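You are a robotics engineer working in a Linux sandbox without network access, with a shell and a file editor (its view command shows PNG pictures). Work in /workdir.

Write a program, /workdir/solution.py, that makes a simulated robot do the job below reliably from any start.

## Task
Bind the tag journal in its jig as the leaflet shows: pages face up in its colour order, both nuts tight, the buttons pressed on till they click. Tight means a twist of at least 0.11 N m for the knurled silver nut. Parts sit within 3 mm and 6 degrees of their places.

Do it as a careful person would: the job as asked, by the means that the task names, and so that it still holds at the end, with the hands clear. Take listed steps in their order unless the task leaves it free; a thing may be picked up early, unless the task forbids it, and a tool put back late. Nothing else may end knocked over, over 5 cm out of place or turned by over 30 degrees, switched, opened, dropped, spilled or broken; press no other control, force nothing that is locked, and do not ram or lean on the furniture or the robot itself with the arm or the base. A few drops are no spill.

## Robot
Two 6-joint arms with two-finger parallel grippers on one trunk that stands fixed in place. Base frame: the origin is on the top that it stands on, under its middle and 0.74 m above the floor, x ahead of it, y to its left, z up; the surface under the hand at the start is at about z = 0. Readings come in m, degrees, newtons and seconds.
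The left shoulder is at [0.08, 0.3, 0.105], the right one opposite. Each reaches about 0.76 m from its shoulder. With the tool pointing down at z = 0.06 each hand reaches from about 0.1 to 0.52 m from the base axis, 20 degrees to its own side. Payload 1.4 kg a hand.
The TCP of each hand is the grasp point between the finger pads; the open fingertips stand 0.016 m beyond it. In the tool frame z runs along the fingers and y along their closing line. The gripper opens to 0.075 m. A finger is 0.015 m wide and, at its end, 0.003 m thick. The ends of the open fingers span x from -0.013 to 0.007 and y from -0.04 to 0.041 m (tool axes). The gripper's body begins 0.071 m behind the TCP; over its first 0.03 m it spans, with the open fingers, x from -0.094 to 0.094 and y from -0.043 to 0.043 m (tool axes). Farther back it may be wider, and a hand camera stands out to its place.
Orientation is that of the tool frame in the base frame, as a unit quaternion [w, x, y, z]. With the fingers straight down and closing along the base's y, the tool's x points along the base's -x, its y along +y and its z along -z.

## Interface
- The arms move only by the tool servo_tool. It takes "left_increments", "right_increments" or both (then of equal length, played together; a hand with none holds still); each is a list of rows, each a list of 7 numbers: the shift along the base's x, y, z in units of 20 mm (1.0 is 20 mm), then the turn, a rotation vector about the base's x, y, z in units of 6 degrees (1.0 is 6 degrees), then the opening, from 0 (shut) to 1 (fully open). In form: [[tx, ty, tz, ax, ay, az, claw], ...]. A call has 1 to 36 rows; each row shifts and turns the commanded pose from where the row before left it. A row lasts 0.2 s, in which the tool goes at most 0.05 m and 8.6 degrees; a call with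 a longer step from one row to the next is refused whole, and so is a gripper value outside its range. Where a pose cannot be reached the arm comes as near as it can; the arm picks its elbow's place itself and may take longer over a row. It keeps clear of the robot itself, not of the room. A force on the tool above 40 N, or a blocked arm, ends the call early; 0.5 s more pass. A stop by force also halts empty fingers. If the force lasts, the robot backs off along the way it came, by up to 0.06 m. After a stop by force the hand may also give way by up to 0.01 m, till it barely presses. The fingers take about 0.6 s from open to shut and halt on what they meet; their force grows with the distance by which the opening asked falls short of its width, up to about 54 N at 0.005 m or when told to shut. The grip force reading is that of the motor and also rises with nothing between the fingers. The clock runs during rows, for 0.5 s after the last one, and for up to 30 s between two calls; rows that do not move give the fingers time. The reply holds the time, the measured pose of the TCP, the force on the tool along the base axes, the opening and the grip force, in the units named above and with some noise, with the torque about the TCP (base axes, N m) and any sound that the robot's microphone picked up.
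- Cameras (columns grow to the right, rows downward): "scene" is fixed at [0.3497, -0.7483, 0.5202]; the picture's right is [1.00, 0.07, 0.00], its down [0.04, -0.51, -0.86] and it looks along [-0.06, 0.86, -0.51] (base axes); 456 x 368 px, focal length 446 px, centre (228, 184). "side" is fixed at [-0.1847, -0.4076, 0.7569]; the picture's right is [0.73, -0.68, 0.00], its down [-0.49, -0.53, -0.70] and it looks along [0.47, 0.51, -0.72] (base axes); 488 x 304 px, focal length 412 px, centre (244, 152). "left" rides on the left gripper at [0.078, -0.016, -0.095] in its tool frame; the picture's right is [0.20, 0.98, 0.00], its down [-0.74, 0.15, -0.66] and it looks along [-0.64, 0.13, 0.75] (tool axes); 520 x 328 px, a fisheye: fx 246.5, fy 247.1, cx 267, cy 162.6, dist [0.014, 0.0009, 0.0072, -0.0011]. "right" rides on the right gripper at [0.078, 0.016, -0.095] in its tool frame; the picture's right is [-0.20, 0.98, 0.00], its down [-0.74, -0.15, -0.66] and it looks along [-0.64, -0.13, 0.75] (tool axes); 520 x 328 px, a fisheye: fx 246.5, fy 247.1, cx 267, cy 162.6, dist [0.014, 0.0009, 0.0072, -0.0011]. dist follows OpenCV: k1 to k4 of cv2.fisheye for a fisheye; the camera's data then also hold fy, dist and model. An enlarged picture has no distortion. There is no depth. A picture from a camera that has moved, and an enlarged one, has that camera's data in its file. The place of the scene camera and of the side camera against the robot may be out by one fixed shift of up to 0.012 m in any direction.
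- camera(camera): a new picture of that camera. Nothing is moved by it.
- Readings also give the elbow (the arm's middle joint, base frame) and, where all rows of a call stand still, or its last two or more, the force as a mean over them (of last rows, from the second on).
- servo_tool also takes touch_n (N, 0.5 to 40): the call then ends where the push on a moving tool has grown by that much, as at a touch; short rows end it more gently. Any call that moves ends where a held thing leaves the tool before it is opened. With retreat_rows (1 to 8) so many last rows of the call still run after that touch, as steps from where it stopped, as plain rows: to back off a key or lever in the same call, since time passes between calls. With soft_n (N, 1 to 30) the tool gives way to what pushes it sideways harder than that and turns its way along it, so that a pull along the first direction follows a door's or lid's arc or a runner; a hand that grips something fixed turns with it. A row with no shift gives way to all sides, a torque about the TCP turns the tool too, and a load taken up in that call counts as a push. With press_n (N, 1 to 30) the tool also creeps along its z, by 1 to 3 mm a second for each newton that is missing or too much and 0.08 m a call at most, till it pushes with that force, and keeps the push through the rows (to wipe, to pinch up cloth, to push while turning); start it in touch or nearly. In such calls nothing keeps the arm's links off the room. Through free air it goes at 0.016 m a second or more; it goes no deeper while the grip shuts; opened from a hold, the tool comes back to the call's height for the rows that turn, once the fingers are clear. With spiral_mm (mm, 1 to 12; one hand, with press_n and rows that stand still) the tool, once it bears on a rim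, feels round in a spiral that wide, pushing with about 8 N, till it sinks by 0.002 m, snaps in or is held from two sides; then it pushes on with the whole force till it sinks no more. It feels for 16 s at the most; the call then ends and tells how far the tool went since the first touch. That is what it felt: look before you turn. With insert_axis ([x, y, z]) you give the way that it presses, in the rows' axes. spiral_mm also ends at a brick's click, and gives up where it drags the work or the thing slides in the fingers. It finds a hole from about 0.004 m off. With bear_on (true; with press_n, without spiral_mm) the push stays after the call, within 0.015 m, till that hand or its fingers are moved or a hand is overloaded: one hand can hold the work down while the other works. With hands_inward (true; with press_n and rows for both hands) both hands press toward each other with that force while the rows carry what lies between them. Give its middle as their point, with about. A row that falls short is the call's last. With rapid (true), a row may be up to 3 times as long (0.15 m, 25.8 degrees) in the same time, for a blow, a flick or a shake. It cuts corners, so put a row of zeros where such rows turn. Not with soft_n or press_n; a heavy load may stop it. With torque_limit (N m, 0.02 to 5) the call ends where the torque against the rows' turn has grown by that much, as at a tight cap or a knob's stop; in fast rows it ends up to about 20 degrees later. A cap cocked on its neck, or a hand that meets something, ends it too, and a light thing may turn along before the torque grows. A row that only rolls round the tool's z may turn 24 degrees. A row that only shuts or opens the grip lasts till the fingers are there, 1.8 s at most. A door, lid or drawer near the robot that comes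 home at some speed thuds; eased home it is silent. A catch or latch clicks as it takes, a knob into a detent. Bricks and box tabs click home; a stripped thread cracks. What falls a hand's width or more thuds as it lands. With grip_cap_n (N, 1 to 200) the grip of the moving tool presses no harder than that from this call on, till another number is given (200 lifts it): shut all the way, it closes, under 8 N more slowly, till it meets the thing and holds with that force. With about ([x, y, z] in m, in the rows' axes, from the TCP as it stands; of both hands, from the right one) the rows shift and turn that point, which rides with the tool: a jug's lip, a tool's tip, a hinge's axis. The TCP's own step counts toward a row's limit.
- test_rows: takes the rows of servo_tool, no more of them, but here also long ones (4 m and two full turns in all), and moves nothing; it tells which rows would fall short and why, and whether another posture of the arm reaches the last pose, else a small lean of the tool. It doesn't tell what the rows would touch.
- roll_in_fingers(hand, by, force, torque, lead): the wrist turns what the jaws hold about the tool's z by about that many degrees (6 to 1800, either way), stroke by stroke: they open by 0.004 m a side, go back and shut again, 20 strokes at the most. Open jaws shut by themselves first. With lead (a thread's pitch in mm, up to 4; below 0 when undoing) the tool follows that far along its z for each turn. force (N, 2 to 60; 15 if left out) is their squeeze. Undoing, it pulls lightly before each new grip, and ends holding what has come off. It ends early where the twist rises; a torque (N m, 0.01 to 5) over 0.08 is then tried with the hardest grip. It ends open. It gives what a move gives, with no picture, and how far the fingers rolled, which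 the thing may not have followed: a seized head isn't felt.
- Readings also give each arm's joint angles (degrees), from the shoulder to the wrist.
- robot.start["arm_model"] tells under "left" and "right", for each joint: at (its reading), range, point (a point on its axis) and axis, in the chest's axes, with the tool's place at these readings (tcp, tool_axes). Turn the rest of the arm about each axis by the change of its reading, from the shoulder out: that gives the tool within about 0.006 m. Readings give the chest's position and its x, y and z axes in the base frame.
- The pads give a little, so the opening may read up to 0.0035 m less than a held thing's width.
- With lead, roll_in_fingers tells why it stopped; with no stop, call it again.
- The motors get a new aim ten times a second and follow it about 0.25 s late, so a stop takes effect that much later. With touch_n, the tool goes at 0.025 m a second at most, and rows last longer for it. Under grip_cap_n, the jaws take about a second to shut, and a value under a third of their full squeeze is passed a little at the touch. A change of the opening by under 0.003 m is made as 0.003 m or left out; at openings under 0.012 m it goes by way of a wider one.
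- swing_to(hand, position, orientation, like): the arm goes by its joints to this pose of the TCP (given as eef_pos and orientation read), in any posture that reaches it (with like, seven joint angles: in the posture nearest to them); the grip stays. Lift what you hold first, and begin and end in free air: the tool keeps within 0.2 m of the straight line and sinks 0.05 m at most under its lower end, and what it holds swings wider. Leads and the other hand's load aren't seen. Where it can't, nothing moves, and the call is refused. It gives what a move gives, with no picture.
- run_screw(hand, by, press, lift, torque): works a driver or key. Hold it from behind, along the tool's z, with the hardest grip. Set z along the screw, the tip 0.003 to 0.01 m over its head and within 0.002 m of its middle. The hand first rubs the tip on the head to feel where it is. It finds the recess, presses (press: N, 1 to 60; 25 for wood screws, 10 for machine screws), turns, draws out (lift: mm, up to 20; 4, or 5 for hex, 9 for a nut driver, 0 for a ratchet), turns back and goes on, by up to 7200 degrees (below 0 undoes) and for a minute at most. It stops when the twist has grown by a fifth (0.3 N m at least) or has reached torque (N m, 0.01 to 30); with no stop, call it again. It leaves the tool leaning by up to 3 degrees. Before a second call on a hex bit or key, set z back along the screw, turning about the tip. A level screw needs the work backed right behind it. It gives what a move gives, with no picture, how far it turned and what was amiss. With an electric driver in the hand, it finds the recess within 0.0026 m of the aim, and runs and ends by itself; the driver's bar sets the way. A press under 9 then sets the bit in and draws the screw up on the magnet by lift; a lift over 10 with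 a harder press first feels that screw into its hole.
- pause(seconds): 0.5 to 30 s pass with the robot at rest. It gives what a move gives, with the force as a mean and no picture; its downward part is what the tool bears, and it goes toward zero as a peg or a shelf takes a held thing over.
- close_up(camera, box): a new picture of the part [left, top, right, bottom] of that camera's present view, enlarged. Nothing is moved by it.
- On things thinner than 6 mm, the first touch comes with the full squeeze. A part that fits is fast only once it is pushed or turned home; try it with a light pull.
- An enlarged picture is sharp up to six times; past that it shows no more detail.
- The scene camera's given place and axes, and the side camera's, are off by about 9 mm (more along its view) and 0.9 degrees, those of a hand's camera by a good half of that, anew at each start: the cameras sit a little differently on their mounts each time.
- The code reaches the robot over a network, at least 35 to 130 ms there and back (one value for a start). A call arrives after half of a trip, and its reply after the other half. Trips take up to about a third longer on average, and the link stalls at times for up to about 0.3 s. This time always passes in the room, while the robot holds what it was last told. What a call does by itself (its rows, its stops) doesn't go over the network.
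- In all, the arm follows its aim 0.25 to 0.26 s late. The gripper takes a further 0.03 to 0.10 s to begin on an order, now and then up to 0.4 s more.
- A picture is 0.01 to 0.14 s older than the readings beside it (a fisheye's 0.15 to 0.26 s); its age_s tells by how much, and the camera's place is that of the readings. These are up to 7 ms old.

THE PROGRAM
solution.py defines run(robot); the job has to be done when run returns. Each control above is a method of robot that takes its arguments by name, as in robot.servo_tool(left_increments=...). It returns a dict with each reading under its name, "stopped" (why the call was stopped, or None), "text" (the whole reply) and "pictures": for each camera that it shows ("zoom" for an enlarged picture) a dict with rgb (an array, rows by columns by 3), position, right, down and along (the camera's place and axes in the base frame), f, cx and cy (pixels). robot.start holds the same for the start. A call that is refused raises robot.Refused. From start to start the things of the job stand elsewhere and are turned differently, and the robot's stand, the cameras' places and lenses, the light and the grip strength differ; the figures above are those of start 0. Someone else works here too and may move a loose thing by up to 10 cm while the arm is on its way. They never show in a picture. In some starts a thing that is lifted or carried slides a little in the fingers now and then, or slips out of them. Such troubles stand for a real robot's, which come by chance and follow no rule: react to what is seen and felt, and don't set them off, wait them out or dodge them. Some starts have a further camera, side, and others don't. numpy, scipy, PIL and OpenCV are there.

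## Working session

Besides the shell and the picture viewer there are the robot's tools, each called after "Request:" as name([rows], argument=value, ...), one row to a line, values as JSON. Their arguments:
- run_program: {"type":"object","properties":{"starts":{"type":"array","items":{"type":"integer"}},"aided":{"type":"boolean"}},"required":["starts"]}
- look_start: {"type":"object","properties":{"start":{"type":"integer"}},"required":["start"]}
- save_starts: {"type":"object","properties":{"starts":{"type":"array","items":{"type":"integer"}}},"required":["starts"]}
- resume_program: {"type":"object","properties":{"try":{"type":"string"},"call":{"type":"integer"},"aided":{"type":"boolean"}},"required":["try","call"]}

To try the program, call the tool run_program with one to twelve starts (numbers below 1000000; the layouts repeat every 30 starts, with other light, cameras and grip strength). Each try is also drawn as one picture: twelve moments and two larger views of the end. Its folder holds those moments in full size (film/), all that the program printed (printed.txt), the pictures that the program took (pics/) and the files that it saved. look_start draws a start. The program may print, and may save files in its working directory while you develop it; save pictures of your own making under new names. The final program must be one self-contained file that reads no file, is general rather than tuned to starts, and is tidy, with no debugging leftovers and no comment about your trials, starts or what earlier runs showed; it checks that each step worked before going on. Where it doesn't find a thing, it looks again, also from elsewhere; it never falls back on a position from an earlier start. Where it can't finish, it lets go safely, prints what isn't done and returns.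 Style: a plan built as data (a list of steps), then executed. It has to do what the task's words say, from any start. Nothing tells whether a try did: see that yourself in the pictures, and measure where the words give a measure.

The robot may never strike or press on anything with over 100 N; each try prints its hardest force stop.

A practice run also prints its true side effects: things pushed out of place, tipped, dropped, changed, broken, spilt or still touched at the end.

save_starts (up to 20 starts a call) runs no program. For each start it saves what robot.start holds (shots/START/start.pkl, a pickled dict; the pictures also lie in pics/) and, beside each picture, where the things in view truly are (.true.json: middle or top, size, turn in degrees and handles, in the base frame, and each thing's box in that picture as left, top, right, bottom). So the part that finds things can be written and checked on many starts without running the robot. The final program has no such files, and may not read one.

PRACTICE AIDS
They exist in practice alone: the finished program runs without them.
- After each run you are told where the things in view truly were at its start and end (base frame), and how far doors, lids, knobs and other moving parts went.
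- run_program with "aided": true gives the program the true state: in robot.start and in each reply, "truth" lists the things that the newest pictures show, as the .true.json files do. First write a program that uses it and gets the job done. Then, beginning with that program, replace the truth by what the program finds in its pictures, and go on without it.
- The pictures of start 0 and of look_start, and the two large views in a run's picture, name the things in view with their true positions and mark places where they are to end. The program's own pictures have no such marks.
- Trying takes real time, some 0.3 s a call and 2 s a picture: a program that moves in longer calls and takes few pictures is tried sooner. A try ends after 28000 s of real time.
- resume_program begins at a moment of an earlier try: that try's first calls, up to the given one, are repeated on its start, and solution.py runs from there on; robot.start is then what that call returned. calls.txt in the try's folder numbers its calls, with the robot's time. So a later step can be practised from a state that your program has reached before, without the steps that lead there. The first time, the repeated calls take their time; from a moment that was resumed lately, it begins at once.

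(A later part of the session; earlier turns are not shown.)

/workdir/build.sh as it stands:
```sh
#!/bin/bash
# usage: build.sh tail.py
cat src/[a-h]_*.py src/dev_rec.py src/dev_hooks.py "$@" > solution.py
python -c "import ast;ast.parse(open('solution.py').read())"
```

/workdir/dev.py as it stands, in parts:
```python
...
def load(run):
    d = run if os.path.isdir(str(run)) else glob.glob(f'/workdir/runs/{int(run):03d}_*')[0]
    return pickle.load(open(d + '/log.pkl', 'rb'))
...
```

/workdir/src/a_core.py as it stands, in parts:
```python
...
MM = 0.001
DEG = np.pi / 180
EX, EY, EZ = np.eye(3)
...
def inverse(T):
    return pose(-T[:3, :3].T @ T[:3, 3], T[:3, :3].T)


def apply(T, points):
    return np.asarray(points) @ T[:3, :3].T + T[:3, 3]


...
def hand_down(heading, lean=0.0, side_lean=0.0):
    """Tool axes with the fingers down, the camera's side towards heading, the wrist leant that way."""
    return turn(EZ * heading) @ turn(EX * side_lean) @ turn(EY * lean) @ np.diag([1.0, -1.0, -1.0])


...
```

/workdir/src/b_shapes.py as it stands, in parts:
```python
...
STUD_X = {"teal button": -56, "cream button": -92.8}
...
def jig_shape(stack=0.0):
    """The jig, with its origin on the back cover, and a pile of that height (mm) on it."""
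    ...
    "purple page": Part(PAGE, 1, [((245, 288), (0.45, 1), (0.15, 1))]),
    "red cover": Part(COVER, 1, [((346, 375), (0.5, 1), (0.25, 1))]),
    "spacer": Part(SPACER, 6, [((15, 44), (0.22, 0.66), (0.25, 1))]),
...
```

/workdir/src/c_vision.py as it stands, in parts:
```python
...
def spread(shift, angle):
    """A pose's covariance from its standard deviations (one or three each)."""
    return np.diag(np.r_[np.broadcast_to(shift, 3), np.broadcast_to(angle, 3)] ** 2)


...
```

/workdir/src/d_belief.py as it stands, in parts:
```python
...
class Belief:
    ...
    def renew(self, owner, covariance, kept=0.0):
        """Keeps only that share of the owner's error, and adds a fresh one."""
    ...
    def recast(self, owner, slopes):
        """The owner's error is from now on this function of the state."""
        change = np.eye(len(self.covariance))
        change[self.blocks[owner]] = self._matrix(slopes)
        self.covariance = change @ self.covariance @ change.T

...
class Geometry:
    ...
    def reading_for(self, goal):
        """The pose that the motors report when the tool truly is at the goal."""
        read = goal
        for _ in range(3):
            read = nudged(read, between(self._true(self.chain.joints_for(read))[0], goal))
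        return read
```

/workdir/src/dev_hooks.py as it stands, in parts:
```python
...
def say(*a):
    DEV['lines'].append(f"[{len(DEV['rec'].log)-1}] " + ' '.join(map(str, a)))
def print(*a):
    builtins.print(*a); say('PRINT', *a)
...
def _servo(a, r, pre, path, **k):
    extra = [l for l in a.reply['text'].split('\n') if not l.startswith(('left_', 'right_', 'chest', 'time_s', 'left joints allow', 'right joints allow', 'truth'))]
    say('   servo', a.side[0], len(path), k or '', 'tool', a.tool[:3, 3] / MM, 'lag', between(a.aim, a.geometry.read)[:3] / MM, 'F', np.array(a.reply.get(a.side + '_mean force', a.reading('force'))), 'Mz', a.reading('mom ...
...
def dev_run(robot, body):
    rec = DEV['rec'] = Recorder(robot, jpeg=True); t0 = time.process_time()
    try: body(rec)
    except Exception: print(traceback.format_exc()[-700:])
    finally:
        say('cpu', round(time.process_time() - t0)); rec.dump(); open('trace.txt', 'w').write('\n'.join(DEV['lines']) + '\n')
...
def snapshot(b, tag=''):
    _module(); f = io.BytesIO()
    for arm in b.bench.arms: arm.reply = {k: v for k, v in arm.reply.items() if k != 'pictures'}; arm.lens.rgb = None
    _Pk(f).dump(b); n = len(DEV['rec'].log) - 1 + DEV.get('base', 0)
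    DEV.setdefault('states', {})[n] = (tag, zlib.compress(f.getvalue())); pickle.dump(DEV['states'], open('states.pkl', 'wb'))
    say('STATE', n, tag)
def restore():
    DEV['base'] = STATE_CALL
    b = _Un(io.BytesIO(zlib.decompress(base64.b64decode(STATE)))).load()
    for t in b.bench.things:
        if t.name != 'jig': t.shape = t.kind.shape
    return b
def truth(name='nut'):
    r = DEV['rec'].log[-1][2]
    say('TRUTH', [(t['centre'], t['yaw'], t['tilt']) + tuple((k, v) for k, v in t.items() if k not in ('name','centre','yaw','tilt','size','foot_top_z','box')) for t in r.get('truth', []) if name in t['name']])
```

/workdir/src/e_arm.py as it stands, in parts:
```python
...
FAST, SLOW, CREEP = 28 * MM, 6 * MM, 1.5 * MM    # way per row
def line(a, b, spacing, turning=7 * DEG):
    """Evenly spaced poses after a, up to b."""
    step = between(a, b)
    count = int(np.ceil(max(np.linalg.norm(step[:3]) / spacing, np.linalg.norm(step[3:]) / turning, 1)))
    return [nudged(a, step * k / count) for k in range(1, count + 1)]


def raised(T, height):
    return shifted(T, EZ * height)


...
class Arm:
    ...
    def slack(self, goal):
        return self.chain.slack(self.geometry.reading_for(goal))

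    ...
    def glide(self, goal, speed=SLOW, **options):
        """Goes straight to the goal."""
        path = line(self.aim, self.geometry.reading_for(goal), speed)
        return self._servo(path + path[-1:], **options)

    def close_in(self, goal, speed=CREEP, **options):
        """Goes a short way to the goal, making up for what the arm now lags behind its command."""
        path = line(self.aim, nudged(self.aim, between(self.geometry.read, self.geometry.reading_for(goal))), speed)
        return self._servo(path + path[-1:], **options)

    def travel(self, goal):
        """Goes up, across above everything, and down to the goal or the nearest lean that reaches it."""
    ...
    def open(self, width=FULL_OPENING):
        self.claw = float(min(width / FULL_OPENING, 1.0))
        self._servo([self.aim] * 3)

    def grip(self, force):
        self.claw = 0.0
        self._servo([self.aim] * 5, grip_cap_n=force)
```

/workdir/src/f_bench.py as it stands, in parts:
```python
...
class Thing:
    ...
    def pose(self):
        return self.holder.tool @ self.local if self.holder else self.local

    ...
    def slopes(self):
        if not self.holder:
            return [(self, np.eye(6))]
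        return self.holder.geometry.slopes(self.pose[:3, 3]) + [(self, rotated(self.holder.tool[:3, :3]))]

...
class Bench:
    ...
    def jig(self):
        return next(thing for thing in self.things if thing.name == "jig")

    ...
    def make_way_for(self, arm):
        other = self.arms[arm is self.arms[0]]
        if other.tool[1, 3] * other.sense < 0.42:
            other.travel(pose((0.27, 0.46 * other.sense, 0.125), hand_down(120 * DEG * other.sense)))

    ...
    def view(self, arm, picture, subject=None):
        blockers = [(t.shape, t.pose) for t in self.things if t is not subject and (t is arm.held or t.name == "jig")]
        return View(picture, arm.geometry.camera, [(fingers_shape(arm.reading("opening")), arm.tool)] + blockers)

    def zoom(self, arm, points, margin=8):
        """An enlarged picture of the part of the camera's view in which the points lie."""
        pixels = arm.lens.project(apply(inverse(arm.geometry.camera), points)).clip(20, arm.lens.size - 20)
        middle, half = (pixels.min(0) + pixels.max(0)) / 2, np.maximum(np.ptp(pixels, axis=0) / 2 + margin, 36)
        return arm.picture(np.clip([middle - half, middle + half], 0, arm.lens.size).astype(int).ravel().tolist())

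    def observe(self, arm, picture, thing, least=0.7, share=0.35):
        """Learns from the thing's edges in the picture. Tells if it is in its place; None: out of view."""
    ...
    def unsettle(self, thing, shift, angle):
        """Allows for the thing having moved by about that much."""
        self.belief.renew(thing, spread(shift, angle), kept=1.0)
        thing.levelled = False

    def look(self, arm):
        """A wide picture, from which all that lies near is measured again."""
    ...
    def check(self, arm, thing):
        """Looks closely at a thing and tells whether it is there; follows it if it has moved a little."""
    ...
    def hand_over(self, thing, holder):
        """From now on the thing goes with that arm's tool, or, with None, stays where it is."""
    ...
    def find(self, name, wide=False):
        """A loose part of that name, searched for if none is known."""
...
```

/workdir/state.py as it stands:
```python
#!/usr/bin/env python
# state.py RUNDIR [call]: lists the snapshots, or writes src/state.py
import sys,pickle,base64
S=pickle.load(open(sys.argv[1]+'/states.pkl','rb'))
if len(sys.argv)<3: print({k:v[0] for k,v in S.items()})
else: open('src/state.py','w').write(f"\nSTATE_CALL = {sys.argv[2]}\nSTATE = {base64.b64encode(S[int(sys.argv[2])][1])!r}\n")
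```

Request:
resume_program(try="015_start0", call=565, aided=true)

```text
start 0: the program ran to its end; ended at 1097 s after 132 calls; force stops 0; side effects: none; picture: runs/016_start0/film.png
truly, at the start (base frame, m): black tag page middle [0.243, 0.295, 0.02], turned -90.0 degrees; brown spacer strip middle [0.233, 0.18, 0.019], turned -90.0 degrees; pink tag page middle [0.338, -0.195, 0.02], turned -90.0 degrees; brown spacer strip middle [0.233, 0.124, 0.019], turned -90.0 degrees; cream tag page middle [0.433, 0.145, 0.02], turned -90.0 degrees; brown spacer strip middle [0.233, 0.068, 0.019], turned -90.0 degrees; teal tag page middle [0.338, 0.295, 0.02], turned -90.0 degrees; brown spacer strip middle [0.233, 0.012, 0.019], turned -90.0 degrees; yellow tag page middle [0.338, 0.145, 0.02], turned -90.0 degrees; brown spacer strip middle [0.233, -0.044, 0.019], turned -90.0 degrees; purple tag page middle [0.433, 0.295, 0.02], turned -90.0 degrees; brown spacer strip middle [0.233, -0.1, 0.019], turned -90.0 degrees; red front cover middle [0.433, -0.195, 0.022], turned -90.0 degrees; brass binding bar middle [0.233, -0.18, 0.019], turned -90.0 degrees; knurled silver nut middle [0.11, 0.001, 0.006], turned 85.0 degrees; knurled silver nut middle [0.065, -0.1, 0.006], turned 15.0 degrees
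truly, at the end (base frame, m): black tag page middle [0.348, -0.019, 0.016], turned -91.0 degrees; brown spacer strip middle [0.349, 0.034, 0.017], turned -91.0 degrees; pink tag page middle [0.348, -0.02, 0.021], turned -90.0 degrees; cream tag page middle [0.348, -0.019, 0.027], turned -90.0 degrees; teal tag page middle [0.348, -0.019, 0.032], turned -91.0 degrees; yellow tag page middle [0.347, -0.02, 0.037], turned -91.0 degrees; purple tag page middle [0.348, -0.02, 0.043], turned -91.0 degrees; brown spacer strip middle [0.349, 0.033, 0.043], turned -91.0 degrees; red front cover middle [0.346, -0.019, 0.05], turned -93.0 degrees; brass binding bar middle [0.348, 0.034, 0.05], turned -93.0 degrees; knurled silver nut middle [0.33, 0.034, 0.057], turned 51.0 degrees; knurled silver nut middle [0.065, -0.1, 0.006], turned 15.0 degrees; large cream button middle [0.335, -0.298, 0.014], turned -41.0 degrees; small teal button middle [0.501, -0.259, 0.014], turned -164.0 degrees; back cover middle [0.348, -0.019, 0.036], turned -91.0 degrees; binding board middle [0.348, -0.02, 0.009], turned -90.0 degrees
```

```bash
cd /workdir && sed 's/, (\[0.065.*//; s/servo l [0-9]* *tool \[[^]]*\]//' runs/016_start0/trace.txt | cut -c1-330 | awk '/TRUTH/{printf " %s %s\n",$5,$6; next} /REL/{printf " %s", $3; next} {$1=""; printf "%s",$0}'
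```

```text
 servo l 5 {'grip_cap_n': 200} tool [327.0 32.9 71.9] lag [-1.9 -1.5 -0.1] F [ 4.3 -3.6 1.1] Mz -0.07 op 14.7 53.8 lag [-2.0 -0.6 0.7] F [-3.2 1.7 0.1] Mz 0.08 op 14.7 53.9 M [[-0.04, 0.07, 0.11], [0.01, 0.02, 0.07], [0.02, 0.01, 0.11]] [] 200 0.058], 25.0,
 lag [-2.1 -1.1 0.3] F [-4.9 4.2 -0.2] Mz 0.1 op 14.7 54.0 M [[0.0, 0.03, 0.08], [-0.04, 0.07, 0.06], [0.01, 0.05, 0.08]] [] 175 0.058], 0.0,
 lag [-1.9 -0.5 0.6] F [-4.3 4.2 -0.1] Mz 0.12 op 14.7 54.0 M [[-0.04, -0.01, 0.12], [-0.02, -0.02, 0.1], [-0.06, -0.02, 0.07]] [] 150 0.058], -25.0,
 lag [-2.0 0.5 0.7] F [ 5.6 -4.1 2.2] Mz 0.11 op 14.7 53.7 M [[-0.03, 0.09, 0.12], [-0.02, 0.08, 0.07], [0.01, 0.09, 0.11]] [] 125 0.058], -49.0,
 lag [-1.2 1.0 0.7] F [ 4.1 -3.6 1.8] Mz 0.1 op 14.7 53.8 M [[0.03, 0.0, 0.12], [0.0, 0.04, 0.13], [0.0, 0.08, 0.09]] [] 100 0.058], -74.0,
 lag [-0.3 1.7 0.7] F [ 5.3 -4.5 0.9] Mz 0.09 op 14.6 54.2 M [[-0.04, 0.04, 0.12], [-0.03, 0.04, 0.11], [-0.03, -0.01, 0.11]] [] 75 0.058], -98.0,
 lag [-0.0 1.0 0.0] F [ 4.6 -4.5 -0.2] Mz 0.14 op 13.8 54.1 M [[-0.07, 0.01, 0.12], [-0.07, 0.02, 0.14], [-0.03, 0.02, 0.11]] [] 50 0.058], -107.0,
 lag [ 0.3 0.7 -0.0] F [ 4.5 -4.9 1.8] Mz 0.14 op 13.8 54.0 M [[-0.07, 0.04, 0.14], [-0.05, 0.04, 0.12], [-0.03, 0.06, 0.09]] [] 25 0.058], -132.0,
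 lag [0.9 0.5 0.0] F [0.4 0.0 0.1] Mz 0.04 op 23.6 0.0 open 0.058], -132.0,
 lag [-1.1 0.6 -1.0] F [ 2.4 -2.4 -0.5] Mz -0.02 op 23.6 0.1 STATE 609 stroke 0 servo l 5 {'grip_cap_n': 200} tool [328.9 34.0 70.5] lag [ 0.0 -0.3 -0.6] F [-2.9 1.4 -0.2] Mz -0.02 op 14.7 53.4 lag [ 0.3 -0.5 -0.3] F [-5.0 3.1 0.2] Mz 0.19 op 13.8 53.7 M [[0.04, 0.08, 0.13], [0.03, 0.09, 0.13], [0.02, 0.07, 0.13]] [] 200 0.059], -137.0,
 lag [-0.7 -1.1 0.3] F [-3.5 2.1 0.2] Mz 0.16 op 13.8 53.9 M [[0.1, 0.05, 0.14], [0.06, 0.04, 0.15], [0.05, 0.04, 0.15]] [] 175 0.059], -161.0,
 lag [-1.0 -1.0 -0.1] F [-5.0 4.9 -0.0] Mz 0.21 op 13.8 53.5 M [[0.02, 0.0, 0.19], [0.05, 0.05, 0.14], [0.03, -0.01, 0.17]] [] 150 0.058], 174.0,
 lag [-0.7 -0.6 -0.0] F [ 2.6 -2.1 0.5] Mz 0.26 op 13.8 54.0 M [[0.1, -0.06, 0.22], [0.15, 0.01, 0.21], [0.05, -0.01, 0.15]] [] 125 0.058], 150.0,
 lag [-0.9 0.3 -0.6] F [ 0.9 -0.1 -0.2] Mz 0.3 op 13.8 53.8 M [[-0.01, -0.03, 0.23], [0.0, -0.01, 0.23], [-0.03, -0.03, 0.17]] [] 100 0.058], 126.0,
 lag [-0.7 0.1 -0.3] F [ 4.9 -5.2 0.1] Mz 0.32 op 14.0 53.4 M [[-0.03, 0.01, 0.25], [-0.01, 0.01, 0.19], [-0.02, -0.05, 0.2]] [] 75 0.058], 103.0,
 lag [ 0.1 1.2 -0.6] F [ 3.1 -2.7 0.1] Mz 0.27 op 14.7 54.6 M [[-0.07, 0.03, 0.26], [-0.07, -0.01, 0.23], [-0.06, 0.0, 0.19]] [] 50 0.058], 92.0,
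 lag [ 0.3 0.7 -0.9] F [ 4.3 -5.0 0.1] Mz 0.08 op 13.8 53.6 M [[0.1, 0.04, 0.08], [0.07, 0.05, 0.12], [0.06, 0.0, 0.05]] [] 25 0.058], 91.0,
 lag [ 0.3 0.6 -1.5] F [ 0.3 -0.4 0.2] Mz -0.06 op 23.8 0.1 open 0.058], 91.0,
 lag [-0.4 1.4 -0.8] F [ 4.1 -3.2 1.1] Mz -0.06 op 23.8 0.1 STATE 653 stroke 1 servo l 5 {'grip_cap_n': 200} tool [329.0 34.1 70.6] lag [ 0.1 -0.2 -0.5] F [ 4.8 -3.8 0.5] Mz -0.05 op 14.9 54.2 lag [ 1.5 -0.3 -1.1] F [-4.4 4.3 -0.1] Mz 0.19 op 13.8 54.3 M [[0.01, 0.05, 0.14], [-0.04, 0.05, 0.17], [-0.03, 0.04, 0.17]] [] 200 0.058], 89.0,
 lag [ 1.4 -0.9 0.3] F [-5.5 4.2 0.1] Mz 0.29 op 14.6 54.2 M [[0.06, 0.01, 0.22], [0.1, 0.01, 0.22], [0.05, -0.01, 0.22]] [] 175 0.058], 80.0,
 lag [ 0.2 -1.2 0.4] F [-0.1 -0.0 -0.1] Mz 0.05 op 14.0 53.7 M [[-0.05, -0.04, 0.01], [-0.02, -0.07, 0.03], [-0.01, -0.05, 0.02]] [] 150 0.058], 79.0,
 lag [-1.6 -0.1 0.0] F [ 5.5 -4.2 2.1] Mz 0.37 op 14.5 54.2 M [[0.07, 0.03, 0.26], [0.03, 0.04, 0.2], [0.07, 0.04, 0.18]] [] 125 0.058], 70.0,
 lag [-0.8 0.6 0.5] F [ 5.4 -6.0 1.0] Mz 0.11 op 14.5 54.1 M [[0.02, 0.02, 0.14], [-0.01, 0.06, 0.09], [0.01, 0.04, 0.11]] [] 100 0.057], 67.0,
 lag [-1.4 0.9 -0.1] F [ 6.1 -5.5 1.1] Mz 0.35 op 14.0 54.4 M [[0.0, -0.01, 0.25], [-0.05, -0.05, 0.21], [0.01, -0.02, 0.24]] [] 75 0.058], 59.0,
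 lag [ 0.6 1.6 -0.3] F [ 4.5 -3.6 0.3] Mz 0.23 op 14.7 54.1 M [[-0.06, 0.06, 0.21], [-0.07, 0.05, 0.2], [-0.06, 0.02, 0.22]] [] 50 0.058], 53.0,
 lag [ 0.2 0.8 -0.2] F [ 3.9 -6.0 0.0] Mz 0.36 op 13.8 53.5 M [[0.09, 0.01, 0.38], [0.09, 0.02, 0.31], [0.11, 0.02, 0.34]] [] 25 0.058], 51.0,
 lag [ 0.2 0.5 -0.7] F [ 0.9 -0.8 0.3] Mz 0.0 op 23.8 0.0 open 0.057], 51.0,
 lag [-1.2 1.5 -1.2] F [ 1.6 -1.0 -0.9] Mz -0.04 op 23.8 0.2 STATE 697 stroke 2 cpu 2
```

```bash
cd /workdir
./state.py runs/016_start0 697 && cat > src/exp9.py <<'E'

def body(robot):
    b = restore(); bench = b.bench; jig = bench.jig; arm = bench.arms[0]; nut = arm.held
    bench.hand_over(nut, None); nut.fitted = True
    arm.aim = arm.geometry.read
    arm.glide(raised(arm.tool, 25 * MM))
    arm = bench.arms[1]
    cover = next(t for t in bench.things if t.name == 'red cover')
    cover.local = jig.pose @ pose((0, 0, 33 * MM)); bench.belief.recast(cover, jig.slopes()); bench.unsettle(cover, 0.7 * MM, 1 * DEG)
    th = bench.find('teal button')
    bench.make_way_for(arm)
    arm.open(32 * MM)
    H = 140
    def grasp(): return pose(th.middle + EZ * 13 * MM, hand_down(-H * DEG))
    say('slack', arm.slack(grasp()) / DEG)
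    arm.travel(raised(grasp(), 45 * MM)); bench.look(arm); bench.check(arm, th); truth('button')
    arm.glide(raised(grasp(), 20 * MM)); bench.check(arm, th)
    arm.close_in(grasp()); bench.check(arm, th)
    arm.close_in(grasp())
    arm.grip(200)
    bench.hand_over(th, arm); bench.unsettle(th, 1 * MM, 2 * DEG)
    arm.glide(raised(arm.tool, 28 * MM)); bench.check(arm, th); truth('button')
    stud = lambda: cover.pose @ pose((STUD_X[th.name] * MM, 0, 4 * MM))
    def goal(height):
        R = hand_down(-H * DEG)
        return pose(stud()[:3, 3] + EZ * (height + 5) * MM - R @ apply(th.local, th.shape.middle), R)
    def rel(tag):
        p = bench.zoom(arm, np.vstack([th.corners, cover.corners]))
        bench.belief.renew(th, spread(0.3 * MM, 0.5 * DEG), kept=1.0)
        bench.observe(arm, p, th); bench.observe(arm, p, cover, share=0.1)
        say('REL', tag, apply(inverse(stud()), th.middle) / MM - EZ * 5, th.pose[:3, 2] * 57, 'local', apply(th.local, th.shape.middle) / MM); truth('button')
    arm.travel(goal(24)); rel('high')
    for h in (16, 11, 8.5):
        arm.close_in(goal(h), CREEP); rel(h)
    snapshot(b, 'button above')
    for h in (5, 2, 0, -2, -4, -6, -8):
        arm._servo(line(arm.aim, arm.geometry.reading_for(goal(h)), CREEP / 2) + [arm.geometry.reading_for(goal(h))] * 3); rel(h)
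def run(robot): dev_run(robot, body)
E
./build.sh src/state.py src/exp9.py
```

```text
(no output)
```

Request:
resume_program(try="016_start0", call=697, aided=true)

```text
start 0: the program ran to its end; ended at 1155 s after 37 calls; force stops 0; side effects: tags bead is still touched; picture: runs/017_start0/film.png
truly, at the start (base frame, m): black tag page middle [0.243, 0.295, 0.02], turned -90.0 degrees; brown spacer strip middle [0.233, 0.18, 0.019], turned -90.0 degrees; pink tag page middle [0.338, -0.195, 0.02], turned -90.0 degrees; brown spacer strip middle [0.233, 0.124, 0.019], turned -90.0 degrees; cream tag page middle [0.433, 0.145, 0.02], turned -90.0 degrees; brown spacer strip middle [0.233, 0.068, 0.019], turned -90.0 degrees; teal tag page middle [0.338, 0.295, 0.02], turned -90.0 degrees; brown spacer strip middle [0.233, 0.012, 0.019], turned -90.0 degrees; yellow tag page middle [0.338, 0.145, 0.02], turned -90.0 degrees; brown spacer strip middle [0.233, -0.044, 0.019], turned -90.0 degrees; purple tag page middle [0.433, 0.295, 0.02], turned -90.0 degrees; brown spacer strip middle [0.233, -0.1, 0.019], turned -90.0 degrees; red front cover middle [0.433, -0.195, 0.022], turned -90.0 degrees; brass binding bar middle [0.233, -0.18, 0.019], turned -90.0 degrees; knurled silver nut middle [0.11, 0.001, 0.006], turned 85.0 degrees; knurled silver nut middle [0.065, -0.1, 0.006], turned 15.0 degrees
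truly, at the end (base frame, m): black tag page middle [0.348, -0.019, 0.016], turned -91.0 degrees; pink tag page middle [0.348, -0.02, 0.021], turned -90.0 degrees; brown spacer strip middle [0.349, 0.034, 0.022], turned -90.0 degrees; cream tag page middle [0.348, -0.019, 0.027], turned -90.0 degrees; brown spacer strip middle [0.349, 0.034, 0.027], turned -91.0 degrees; teal tag page middle [0.348, -0.019, 0.032], turned -91.0 degrees; brown spacer strip middle [0.348, 0.033, 0.033], turned -90.0 degrees; yellow tag page middle [0.347, -0.02, 0.037], turned -91.0 degrees; brown spacer strip middle [0.349, 0.033, 0.038], turned -90.0 degrees; purple tag page middle [0.348, -0.02, 0.043], turned -91.0 degrees; brown spacer strip middle [0.349, 0.033, 0.043], turned -91.0 degrees; red front cover middle [0.346, -0.019, 0.05], turned -93.0 degrees; brass binding bar middle [0.348, 0.034, 0.05], turned -93.0 degrees; knurled silver nut middle [0.33, 0.034, 0.057], turned 51.0 degrees; knurled silver nut middle [0.065, -0.1, 0.006], turned 15.0 degrees; large cream button middle [0.335, -0.298, 0.014], turned -41.0 degrees
```

```bash
cd /workdir && grep -v "TRUTH \[\]" runs/017_start0/trace.txt | cut -c1-250; ./show.py 017 1..40 -c 5 -s 0.6
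```

```text
[1]    servo l 6  tool [328.1  35.1  94.2] lag [ 0.4 -0.7 -0.7] F [ 0.9 -0.3 -1.4] Mz -0.05 op 23.8 0.0
[2]    servo l 35  tool [270.4 461.1 125.1] lag [0.4 1.1 0.1] F [3.4 1.3 1.4] Mz 0.04 op 23.8 0.0
[3]    servo r 3  tool [ 268.6 -458.0  127.4] lag [-1.3  2.2  2.4] F [ 0.2 -0.0 -0.1] Mz 0.0 op 31.0 0.0
[3] slack 10.921296622715705
[4]    servo r 27  tool [ 500.2 -256.7   75.3] lag [-1.2  1.4  3.3] F [1.3 0.2 0.9] Mz -0.01 op 31.0 0.1
[5]    servo r 12  tool [ 500.8 -256.9   71.8] lag [-0.7  1.2 -0.1] F [1.8 0.2 1.1] Mz 0.01 op 31.0 0.1
[7]    obs r teal button True q1.00 sh1.00 chi1 [-0.7  0.2 -0.7 -0.0  0.1 -0.1] at [ 501.4 -258.0    8.8] L
[7] TRUTH [([0.335, -0.298, 0.014], -41.0, 0), ([0.501, -0.259, 0.014], -164.0, 0)]
[8]    servo r 6  tool [ 499.3 -257.2   49.8] lag [-2.1  0.8  3.1] F [-9.1 -1.8  1.3] Mz 0.06 op 30.9 0.0
[9]    obs r teal button True q1.00 sh1.00 chi2 [-0.1 -0.0 -0.7 -0.0  0.1 -0.0] at [ 501.5 -258.0    8.8] L
[10]    servo r 17  tool [ 497.3 -258.9   29.3] lag [-6.0  0.2  5.7] F [1.6 1.4 9.0] Mz 0.05 op 30.8 0.1
[11]    obs r teal button True q1.00 sh1.00 chi10 [ 0.2 -1.1 -0.8 -0.0  0.1 -0.1] at [ 501.4 -258.4    8.7] L
[12]    servo r 5  tool [ 498.0 -258.9   28.1] lag [-9.4 -0.5  7.1] F [-0.6  0.7 11.9] Mz 0.09 op 30.7 0.1
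[13]    servo r 5 {'grip_cap_n': 200} tool [ 500.1 -258.9   25.5] lag [-7.2 -0.4  4.5] F [2.5 1.2 9.4] Mz -0.02 op 16.5 54.3
[14]    servo r 7  tool [ 500.8 -258.6   52.8] lag [ 0.8  0.4 -0.5] F [-7.7 -1.0 -2.6] Mz -0.02 op 16.5 54.7
[15]    obs r teal button True q1.00 sh1.00 chi2 [ 0.1  0.9 -1.1 -0.3 -0.1  0.2] at [-1.8  0.0 17.7] 
[15] TRUTH [([0.335, -0.298, 0.014], -41.0, 0), ([0.502, -0.258, 0.04], -164.0, 0)]
[16]    servo r 23  tool [346.4 -23.9  90.5] lag [ 0.2 -0.2 -0.4] F [1.5 1.3 1.5] Mz -0.01 op 16.5 53.7
[17]    obs r teal button True q0.98 sh1.00 chi1 [ 0.5  0.3 -0.5  0.2 -0.2  0.0] at [-2.1 -0.0 17.9] 
[17]    obs r red cover None
[17] REL high [-0.5 -0.0 22.9] [-0.2  0.1 57.0] local [-2.0  0.0 12.9]
[18]    servo r 6  tool [345.6 -23.0  83.7] lag [-0.3  0.3 -0.3] F [2.4 1.2 0.7] Mz 0.04 op 16.5 53.6
[19]    obs r teal button True q0.98 sh1.00 chi0 [ 0.3  0.2 -0.3  0.1 -0.2  0.0] at [-2.2 -0.0 18.1] 
[19]    obs r red cover None
[19] REL 16 [ 0.8  0.1 16.1] [-0.2  0.4 57.0] local [-2.2  0.0 13.1]
[20]    servo r 5  tool [346.1 -23.2  76.5] lag [ 0.2  0.9 -2.3] F [5.8 5.0 1.3] Mz 0.05 op 16.5 54.1
[21]    obs r teal button True q0.97 sh1.00 chi0 [ 0.1  0.0 -0.2  0.0  0.1  0.0] at [-2.2 -0.0 18.2] 
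[21]    obs r red cover None
[21] REL 11 [ 0.1 -0.2  8.3] [-0.4  0.2 57.0] local [-2.2  0.0 13.2]
[22]    servo r 2  tool [345.7 -23.9  76.3] lag [ 0.1  0.3 -2.7] F [5.7 5.5 1.5] Mz -0.03 op 16.5 54.8
[23]    obs r teal button True q0.98 sh1.00 chi0 [ 0.2  0.1 -0.2  0.1  0.0  0.0] at [-2.3 -0.0 18.3] 
[23]    obs r red cover None
[23] REL 8.5 [-0.4  0.1  8.3] [-0.3  0.2 57.0] local [-2.3 -0.0 13.3]
[23] STATE 720 button above
[24]    servo r 12  tool [345.2 -23.6  71.7] lag [-0.5  0.1 -1.2] F [4.3 3.6 3.2] Mz 0.02 op 16.5 54.2
[25]    obs r teal button True q0.97 sh1.00 chi0 [ 0.1  0.0 -0.1  0.0 -0.0 -0.0] at [-2.3 -0.1 18.3] 
[25]    obs r red cover None
[25] REL 5 [0.4 0.1 3.8] [-0.3  0.1 57.0] local [-2.3 -0.0 13.3]
[26]    servo r 7  tool [345.7 -23.4  71.2] lag [0.1 0.2 1.2] F [3.0 2.9 6.4] Mz -0.02 op 16.5 53.8
[27]    obs r teal button True q0.98 sh1.00 chi0 [ 0.1  0.1 -0.1  0.0 -0.1  0.0] at [-2.4 -0.1 18.3] 
[27]    obs r red cover None
[27] REL 2 [0.0 0.2 3.0] [-0.4  0.1 57.0] local [-2.3 -0.0 13.3]
[28]    servo r 6  tool [345.3 -24.1  70.4] lag [-0.3 -0.4  2.5] F [ 4.6  4.3 11.0] Mz -0.01 op 16.5 53.4
[29]    obs r teal button True q0.97 sh1.00 chi0 [ 0.1  0.1 -0.2  0.1 -0.0  0.1] at [-2.4 -0.1 18.4] 
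[29]    obs r red cover None
[29] REL 0 [-0.5  0.3  2.8] [-0.5 -0.0 57.0] local [-2.4 -0.0 13.4]
[30]    servo r 6  tool [344.8 -24.0  70.7] lag [-0.7 -0.3  4.7] F [ 2.7  2.4 10.2] Mz 0.0 op 16.5 54.5
[31]    obs r teal button True q0.97 sh1.00 chi0 [ 0.1  0.1 -0.2  0.1 -0.0  0.0] at [-2.4 -0.1 18.4] 
[31]    obs r red cover None
[31] REL -2 [-0.3  0.7  2.6] [-0.4 -0.0 57.0] local [-2.4 -0.0 13.4]
[32]    servo r 6  tool [344.8 -24.6  70.5] lag [-0.7 -1.0  6.4] F [ 3.5  3.6 13.9] Mz 0.04 op 16.5 53.9
[33]    obs r teal button True q0.97 sh1.00 chi0 [ 0.0  0.0 -0.1  0.1 -0.0 -0.1] at [-2.5 -0.1 18.4] 
[33]    obs r red cover None
[33] REL -4 [-0.7  1.0  2.1] [-0.4 -0.0 57.0] local [-2.4 -0.0 13.4]
[34]    servo r 6  tool [344.1 -24.9  69.7] lag [-1.3 -1.3  7.6] F [ 2.9  3.2 17.0] Mz 0.01 op 16.5 54.2
[35]    obs r teal button True q0.97 sh1.00 chi0 [ 0.1  0.0 -0.1  0.0 -0.0 -0.0] at [-2.5 -0.1 18.5] 
[35]    obs r red cover None
[35] REL -6 [-1.2  1.3  1.5] [-0.5 -0.1 57.0] local [-2.5 -0.1 13.5]
[36]    servo r 6  tool [342.6 -25.8  68.9] lag [-2.8 -2.2  8.7] F [ 2.0  1.9 17.7] Mz 0.07 op 16.5 53.9
[37]    obs r teal button True q0.98 sh1.00 chi5 [-0.2 -0.1  0.6  1.0 -1.0 -0.1] at [-2.5 -0.1 18.3] 
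[37]    obs r red cover None
[37] REL -8 [-2.4  2.8  1.1] [-0.9 -0.5 57.0] local [-2.4 -0.1 13.3]
[37] cpu 2
```

View /workdir/pics/m.png

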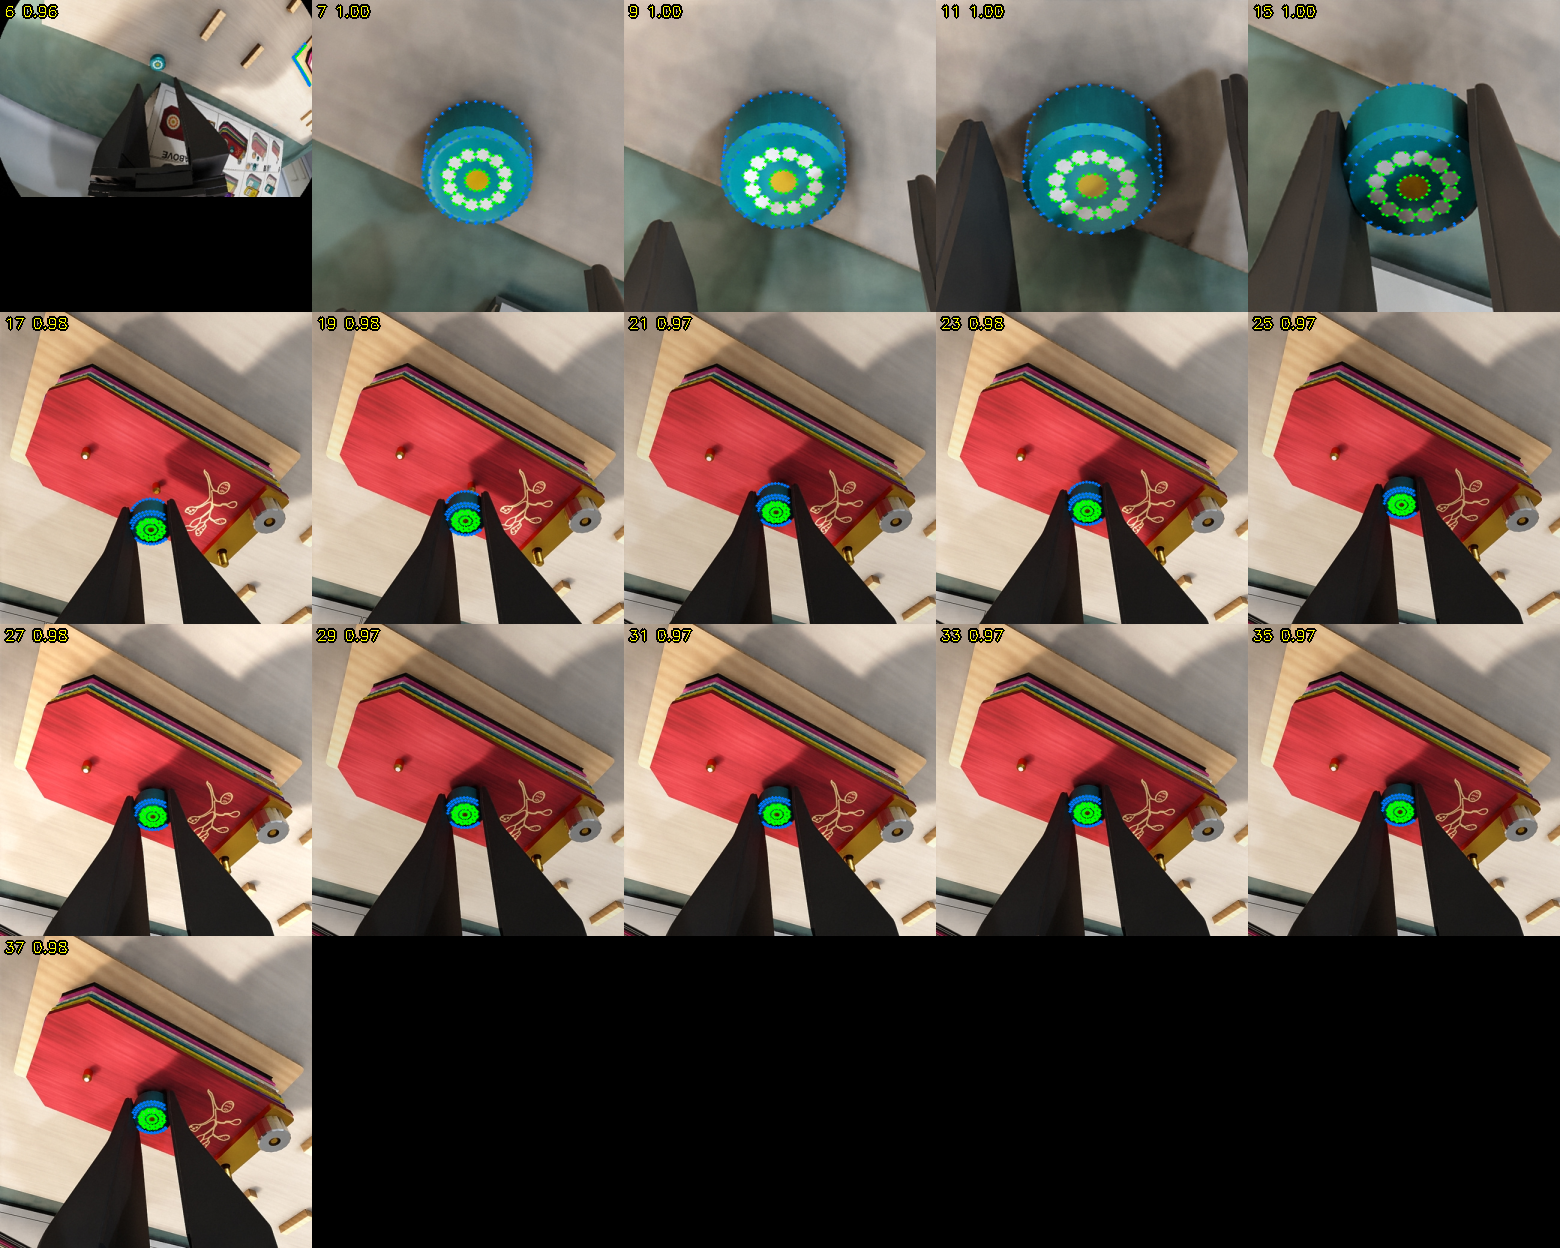

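```bash
cd /workdir
./state.py runs/017_start0 720 && python - <<'E'
from dev import *
seen=set()
for r in (14,15,16,17):
  for e in load(r):
    for t in e[2].get('truth',[]):
        if t['name'] in('leaflet','binding board','back cover') and t['name'] not in seen: seen.add(t['name']); print(t)
E
cat > src/exp9.py <<'E'

def body(robot):
    b = restore(); bench = b.bench; jig = bench.jig; arm = bench.arms[1]; th = arm.held
    cover = next(t for t in bench.things if t.name == 'red cover')
    jig.shape = jig_shape(32)
    H = 140
    stud = lambda: cover.pose @ pose((STUD_X[th.name] * MM, 0, 4 * MM))
    def goal(height):
        R = hand_down(-H * DEG)
        return pose(stud()[:3, 3] + EZ * (height + 5) * MM - R @ apply(th.local, th.shape.middle), R)
    def rel(tag):
        p = bench.zoom(arm, np.vstack([th.corners, cover.corners]))
        bench.belief.renew(th, spread(0.3 * MM, 0.5 * DEG), kept=1.0)
        bench.observe(arm, p, th); bench.observe(arm, p, cover, share=0.1)
        say('REL', tag, apply(inverse(stud()), th.middle) / MM - EZ * 5, th.pose[:3, 2] * 57, 'local', apply(th.local, th.shape.middle) / MM); truth('button')
    rel('above')
    arm.close_in(goal(3), CREEP / 2); rel(3)
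    for n in (15, 20, 25, 30):
        arm._servo([arm.aim] * 10, press_n=n); bench.zoom(arm, th.corners); truth('button')
        say({k: v for k, v in arm.reply.items() if not k.startswith(('left', 'right', 'chest', 'text', 'truth', 'pictures'))})
    arm.open(30 * MM); arm.aim = arm.geometry.read
    bench.hand_over(th, None)
    arm.glide(raised(arm.tool, 20 * MM)); rel('up')
    arm.glide(raised(arm.tool, 10 * MM)); rel('up')
    snapshot(b, 'pressed')
def run(robot): dev_run(robot, body)
E
./build.sh src/state.py src/exp9.py
```

```text
{'name': 'back cover', 'centre': [0.348, -0.02, 0.036], 'size': [0.125, 0.056, 0.054], 'yaw': -90.0, 'tilt': 0, 'foot_top_z': [0.009, 0.063]}
{'name': 'binding board', 'centre': [0.348, -0.02, 0.009], 'size': [0.79, 0.33, 0.017], 'yaw': -90.0, 'tilt': 0, 'foot_top_z': [0.0, 0.017]}
{'name': 'leaflet', 'centre': [0.629, -0.03, 0.133], 'size': [0.42, 0.193, 0.265], 'yaw': -91.0, 'tilt': 0, 'foot_top_z': [0.0, 0.265]}
```

Request:
resume_program(try="017_start0", call=720, aided=true)

```text
start 0: the program ran to its end; ended at 1158 s after 16 calls; force stops 0; side effects: tags cover is still touched; picture: runs/018_start0/film.png
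truly, at the start (base frame, m): black tag page middle [0.243, 0.295, 0.02], turned -90.0 degrees; brown spacer strip middle [0.233, 0.18, 0.019], turned -90.0 degrees; pink tag page middle [0.338, -0.195, 0.02], turned -90.0 degrees; brown spacer strip middle [0.233, 0.124, 0.019], turned -90.0 degrees; cream tag page middle [0.433, 0.145, 0.02], turned -90.0 degrees; brown spacer strip middle [0.233, 0.068, 0.019], turned -90.0 degrees; teal tag page middle [0.338, 0.295, 0.02], turned -90.0 degrees; brown spacer strip middle [0.233, 0.012, 0.019], turned -90.0 degrees; yellow tag page middle [0.338, 0.145, 0.02], turned -90.0 degrees; brown spacer strip middle [0.233, -0.044, 0.019], turned -90.0 degrees; purple tag page middle [0.433, 0.295, 0.02], turned -90.0 degrees; brown spacer strip middle [0.233, -0.1, 0.019], turned -90.0 degrees; red front cover middle [0.433, -0.195, 0.022], turned -90.0 degrees; brass binding bar middle [0.233, -0.18, 0.019], turned -90.0 degrees; knurled silver nut middle [0.11, 0.001, 0.006], turned 85.0 degrees; knurled silver nut middle [0.065, -0.1, 0.006], turned 15.0 degrees
truly, at the end (base frame, m): black tag page middle [0.348, -0.02, 0.016], turned -90.0 degrees; brown spacer strip middle [0.349, 0.034, 0.017], turned -90.0 degrees; pink tag page middle [0.348, -0.02, 0.021], turned -90.0 degrees; brown spacer strip middle [0.349, 0.034, 0.022], turned -90.0 degrees; cream tag page middle [0.348, -0.02, 0.027], turned -90.0 degrees; brown spacer strip middle [0.349, 0.034, 0.027], turned -91.0 degrees; teal tag page middle [0.348, -0.019, 0.032], turned -91.0 degrees; brown spacer strip middle [0.348, 0.033, 0.033], turned -90.0 degrees; yellow tag page middle [0.348, -0.02, 0.037], turned -91.0 degrees; brown spacer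 strip middle [0.349, 0.033, 0.038], turned -90.0 degrees; purple tag page middle [0.349, -0.02, 0.043], turned -90.0 degrees; brown spacer strip middle [0.349, 0.033, 0.043], turned -90.0 degrees; red front cover middle [0.346, -0.019, 0.05], turned -92.0 degrees; brass binding bar middle [0.348, 0.034, 0.05], turned -93.0 degrees; knurled silver nut middle [0.33, 0.034, 0.058], turned 52.0 degrees; knurled silver nut middle [0.065, -0.1, 0.006], turned 15.0 degrees
```

```bash
cd /workdir && grep -v "TRUTH \[\]" runs/018_start0/trace.txt | cut -c1-350
```

```text
[1]    obs r teal button True q0.98 sh1.00 chi0 [ 0.1  0.1 -0.2  0.1 -0.0  0.0] at [-2.4 -0.0 18.3] 
[1]    obs r red cover False q0.62 sh0.72 chi0 [-1.2  0.5 -0.5 -0.3 -1.7 -1.4] at [347.3  33.8  45.6] 
[1] REL above [-0.4 -0.1  8.2] [-0.4  0.1 57.0] local [-2.3 -0.0 13.3]
[2]    servo r 9  tool [344.9 -22.9  71.6] lag [-0.5  1.0 -2.1] F [6.5 4.7 4.4] Mz -0.01 op 16.5 54.1
[3]    obs r teal button True q0.98 sh1.00 chi0 [ 0.0 -0.0 -0.0 -0.1 -0.0  0.0] at [-2.4 -0.1 18.3] 
[3]    obs r red cover True q0.78 sh0.70 chi15 [-1.1  1.5 -1.7 -1.4 -0.7 -2.3] at [346.7  34.8  44.9] 
[3] REL 3 [-0.7 -2.9  3.6] [-0.5  0.1 57.0] local [-2.5 -0.0 13.7]
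[4]    servo r 10 {'press_n': 15} tool [344.6 -24.1  70.5] lag [-1.2  0.2 -4.2] F [ 3.4  2.7 13.9] Mz 0.0 op 16.5 53.8
[5] TRUTH [([0.335, -0.298, 0.014], -41.0, 0), ([0.346, -0.024, 0.06], -164.0, 1)]
[5] {'stopped': None, 'time_s': 1145.5}
[6]    servo r 10 {'press_n': 20} tool [340.4 -27.6  67.4] lag [-5.5 -3.3 -7.3] F [ 0.5 -0.1 19.0] Mz 0.04 op 16.5 54.4
[7] TRUTH [([0.335, -0.298, 0.014], -41.0, 0), ([0.342, -0.028, 0.058], -165.0, 24)]
[7] {'stopped': None, 'time_s': 1148.3}
[8]    servo r 10 {'press_n': 25} tool [337.6 -29.6  63.2] lag [ -8.3  -5.3 -11.5] F [ 1.1  0.5 23.6] Mz 0.06 op 16.5 53.9
[9] TRUTH [([0.335, -0.298, 0.014], -41.0, 0), ([0.34, -0.029, 0.057], -164.0, 23)]
[9] {'stopped': None, 'time_s': 1151.0}
[10]    servo r 10 {'press_n': 30} tool [336.8 -30.9  59.1] lag [ -9.2  -6.5 -15.6] F [ 1.5  1.2 28.8] Mz 0.05 op 16.5 53.9
[11] TRUTH [([0.335, -0.298, 0.014], -41.0, 0), ([0.34, -0.029, 0.057], -164.0, 22)]
[11] {'stopped': None, 'time_s': 1153.6}
[12]    servo r 3  tool [333.9 -27.4  59.1] lag [-12.1  -3.0 -15.4] F [-0.8  1.9 28.8] Mz 0.09 op 30.2 0.0
[13]    servo r 5  tool [335.8 -25.8  65.4] lag [  1.8   1.8 -13.6] F [-6.7 -3.6  5.0] Mz 0.03 op 30.2 0.0
[14]    obs r teal button False q0.30 sh1.00 chi15 [ 0.2 -0.2 -0.1  0.2  0.2 -0.1] at [335.4 -26.0  40.3] 
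[14]    obs r red cover True q0.85 sh0.65 chi14 [ 0.1 -0.8  1.4  0.1 -0.5 -0.5] at [346.8  34.5  45.3] 
[14] REL up [ -4.7   8.9 -10.5] [ 0.9  0.4 57.0] local [335.3 -25.9  45.0]
[15]    servo r 2  tool [336.1 -25.8  64.4] lag [  0.1   0.1 -10.5] F [-5.3 -1.9  8.8] Mz 0.02 op 30.2 0.0
[16]    obs r teal button False q0.25 sh1.00 chi14 [ 1.3 -1.1  0.5  0.2  0.4  0.2] at [335.2 -25.9  40.0] 
[16]    obs r red cover True q0.89 sh0.65 chi4 [-0.5 -0.6  0.2 -0.0 -0.1 -0.2] at [346.7  34.4  45.3] 
[16] REL up [ -4.6   8.8 -10.6] [ 0.9  0.4 57.0] local [335.3 -25.8  44.9]
[16] STATE 736 pressed
[16] cpu 1
```

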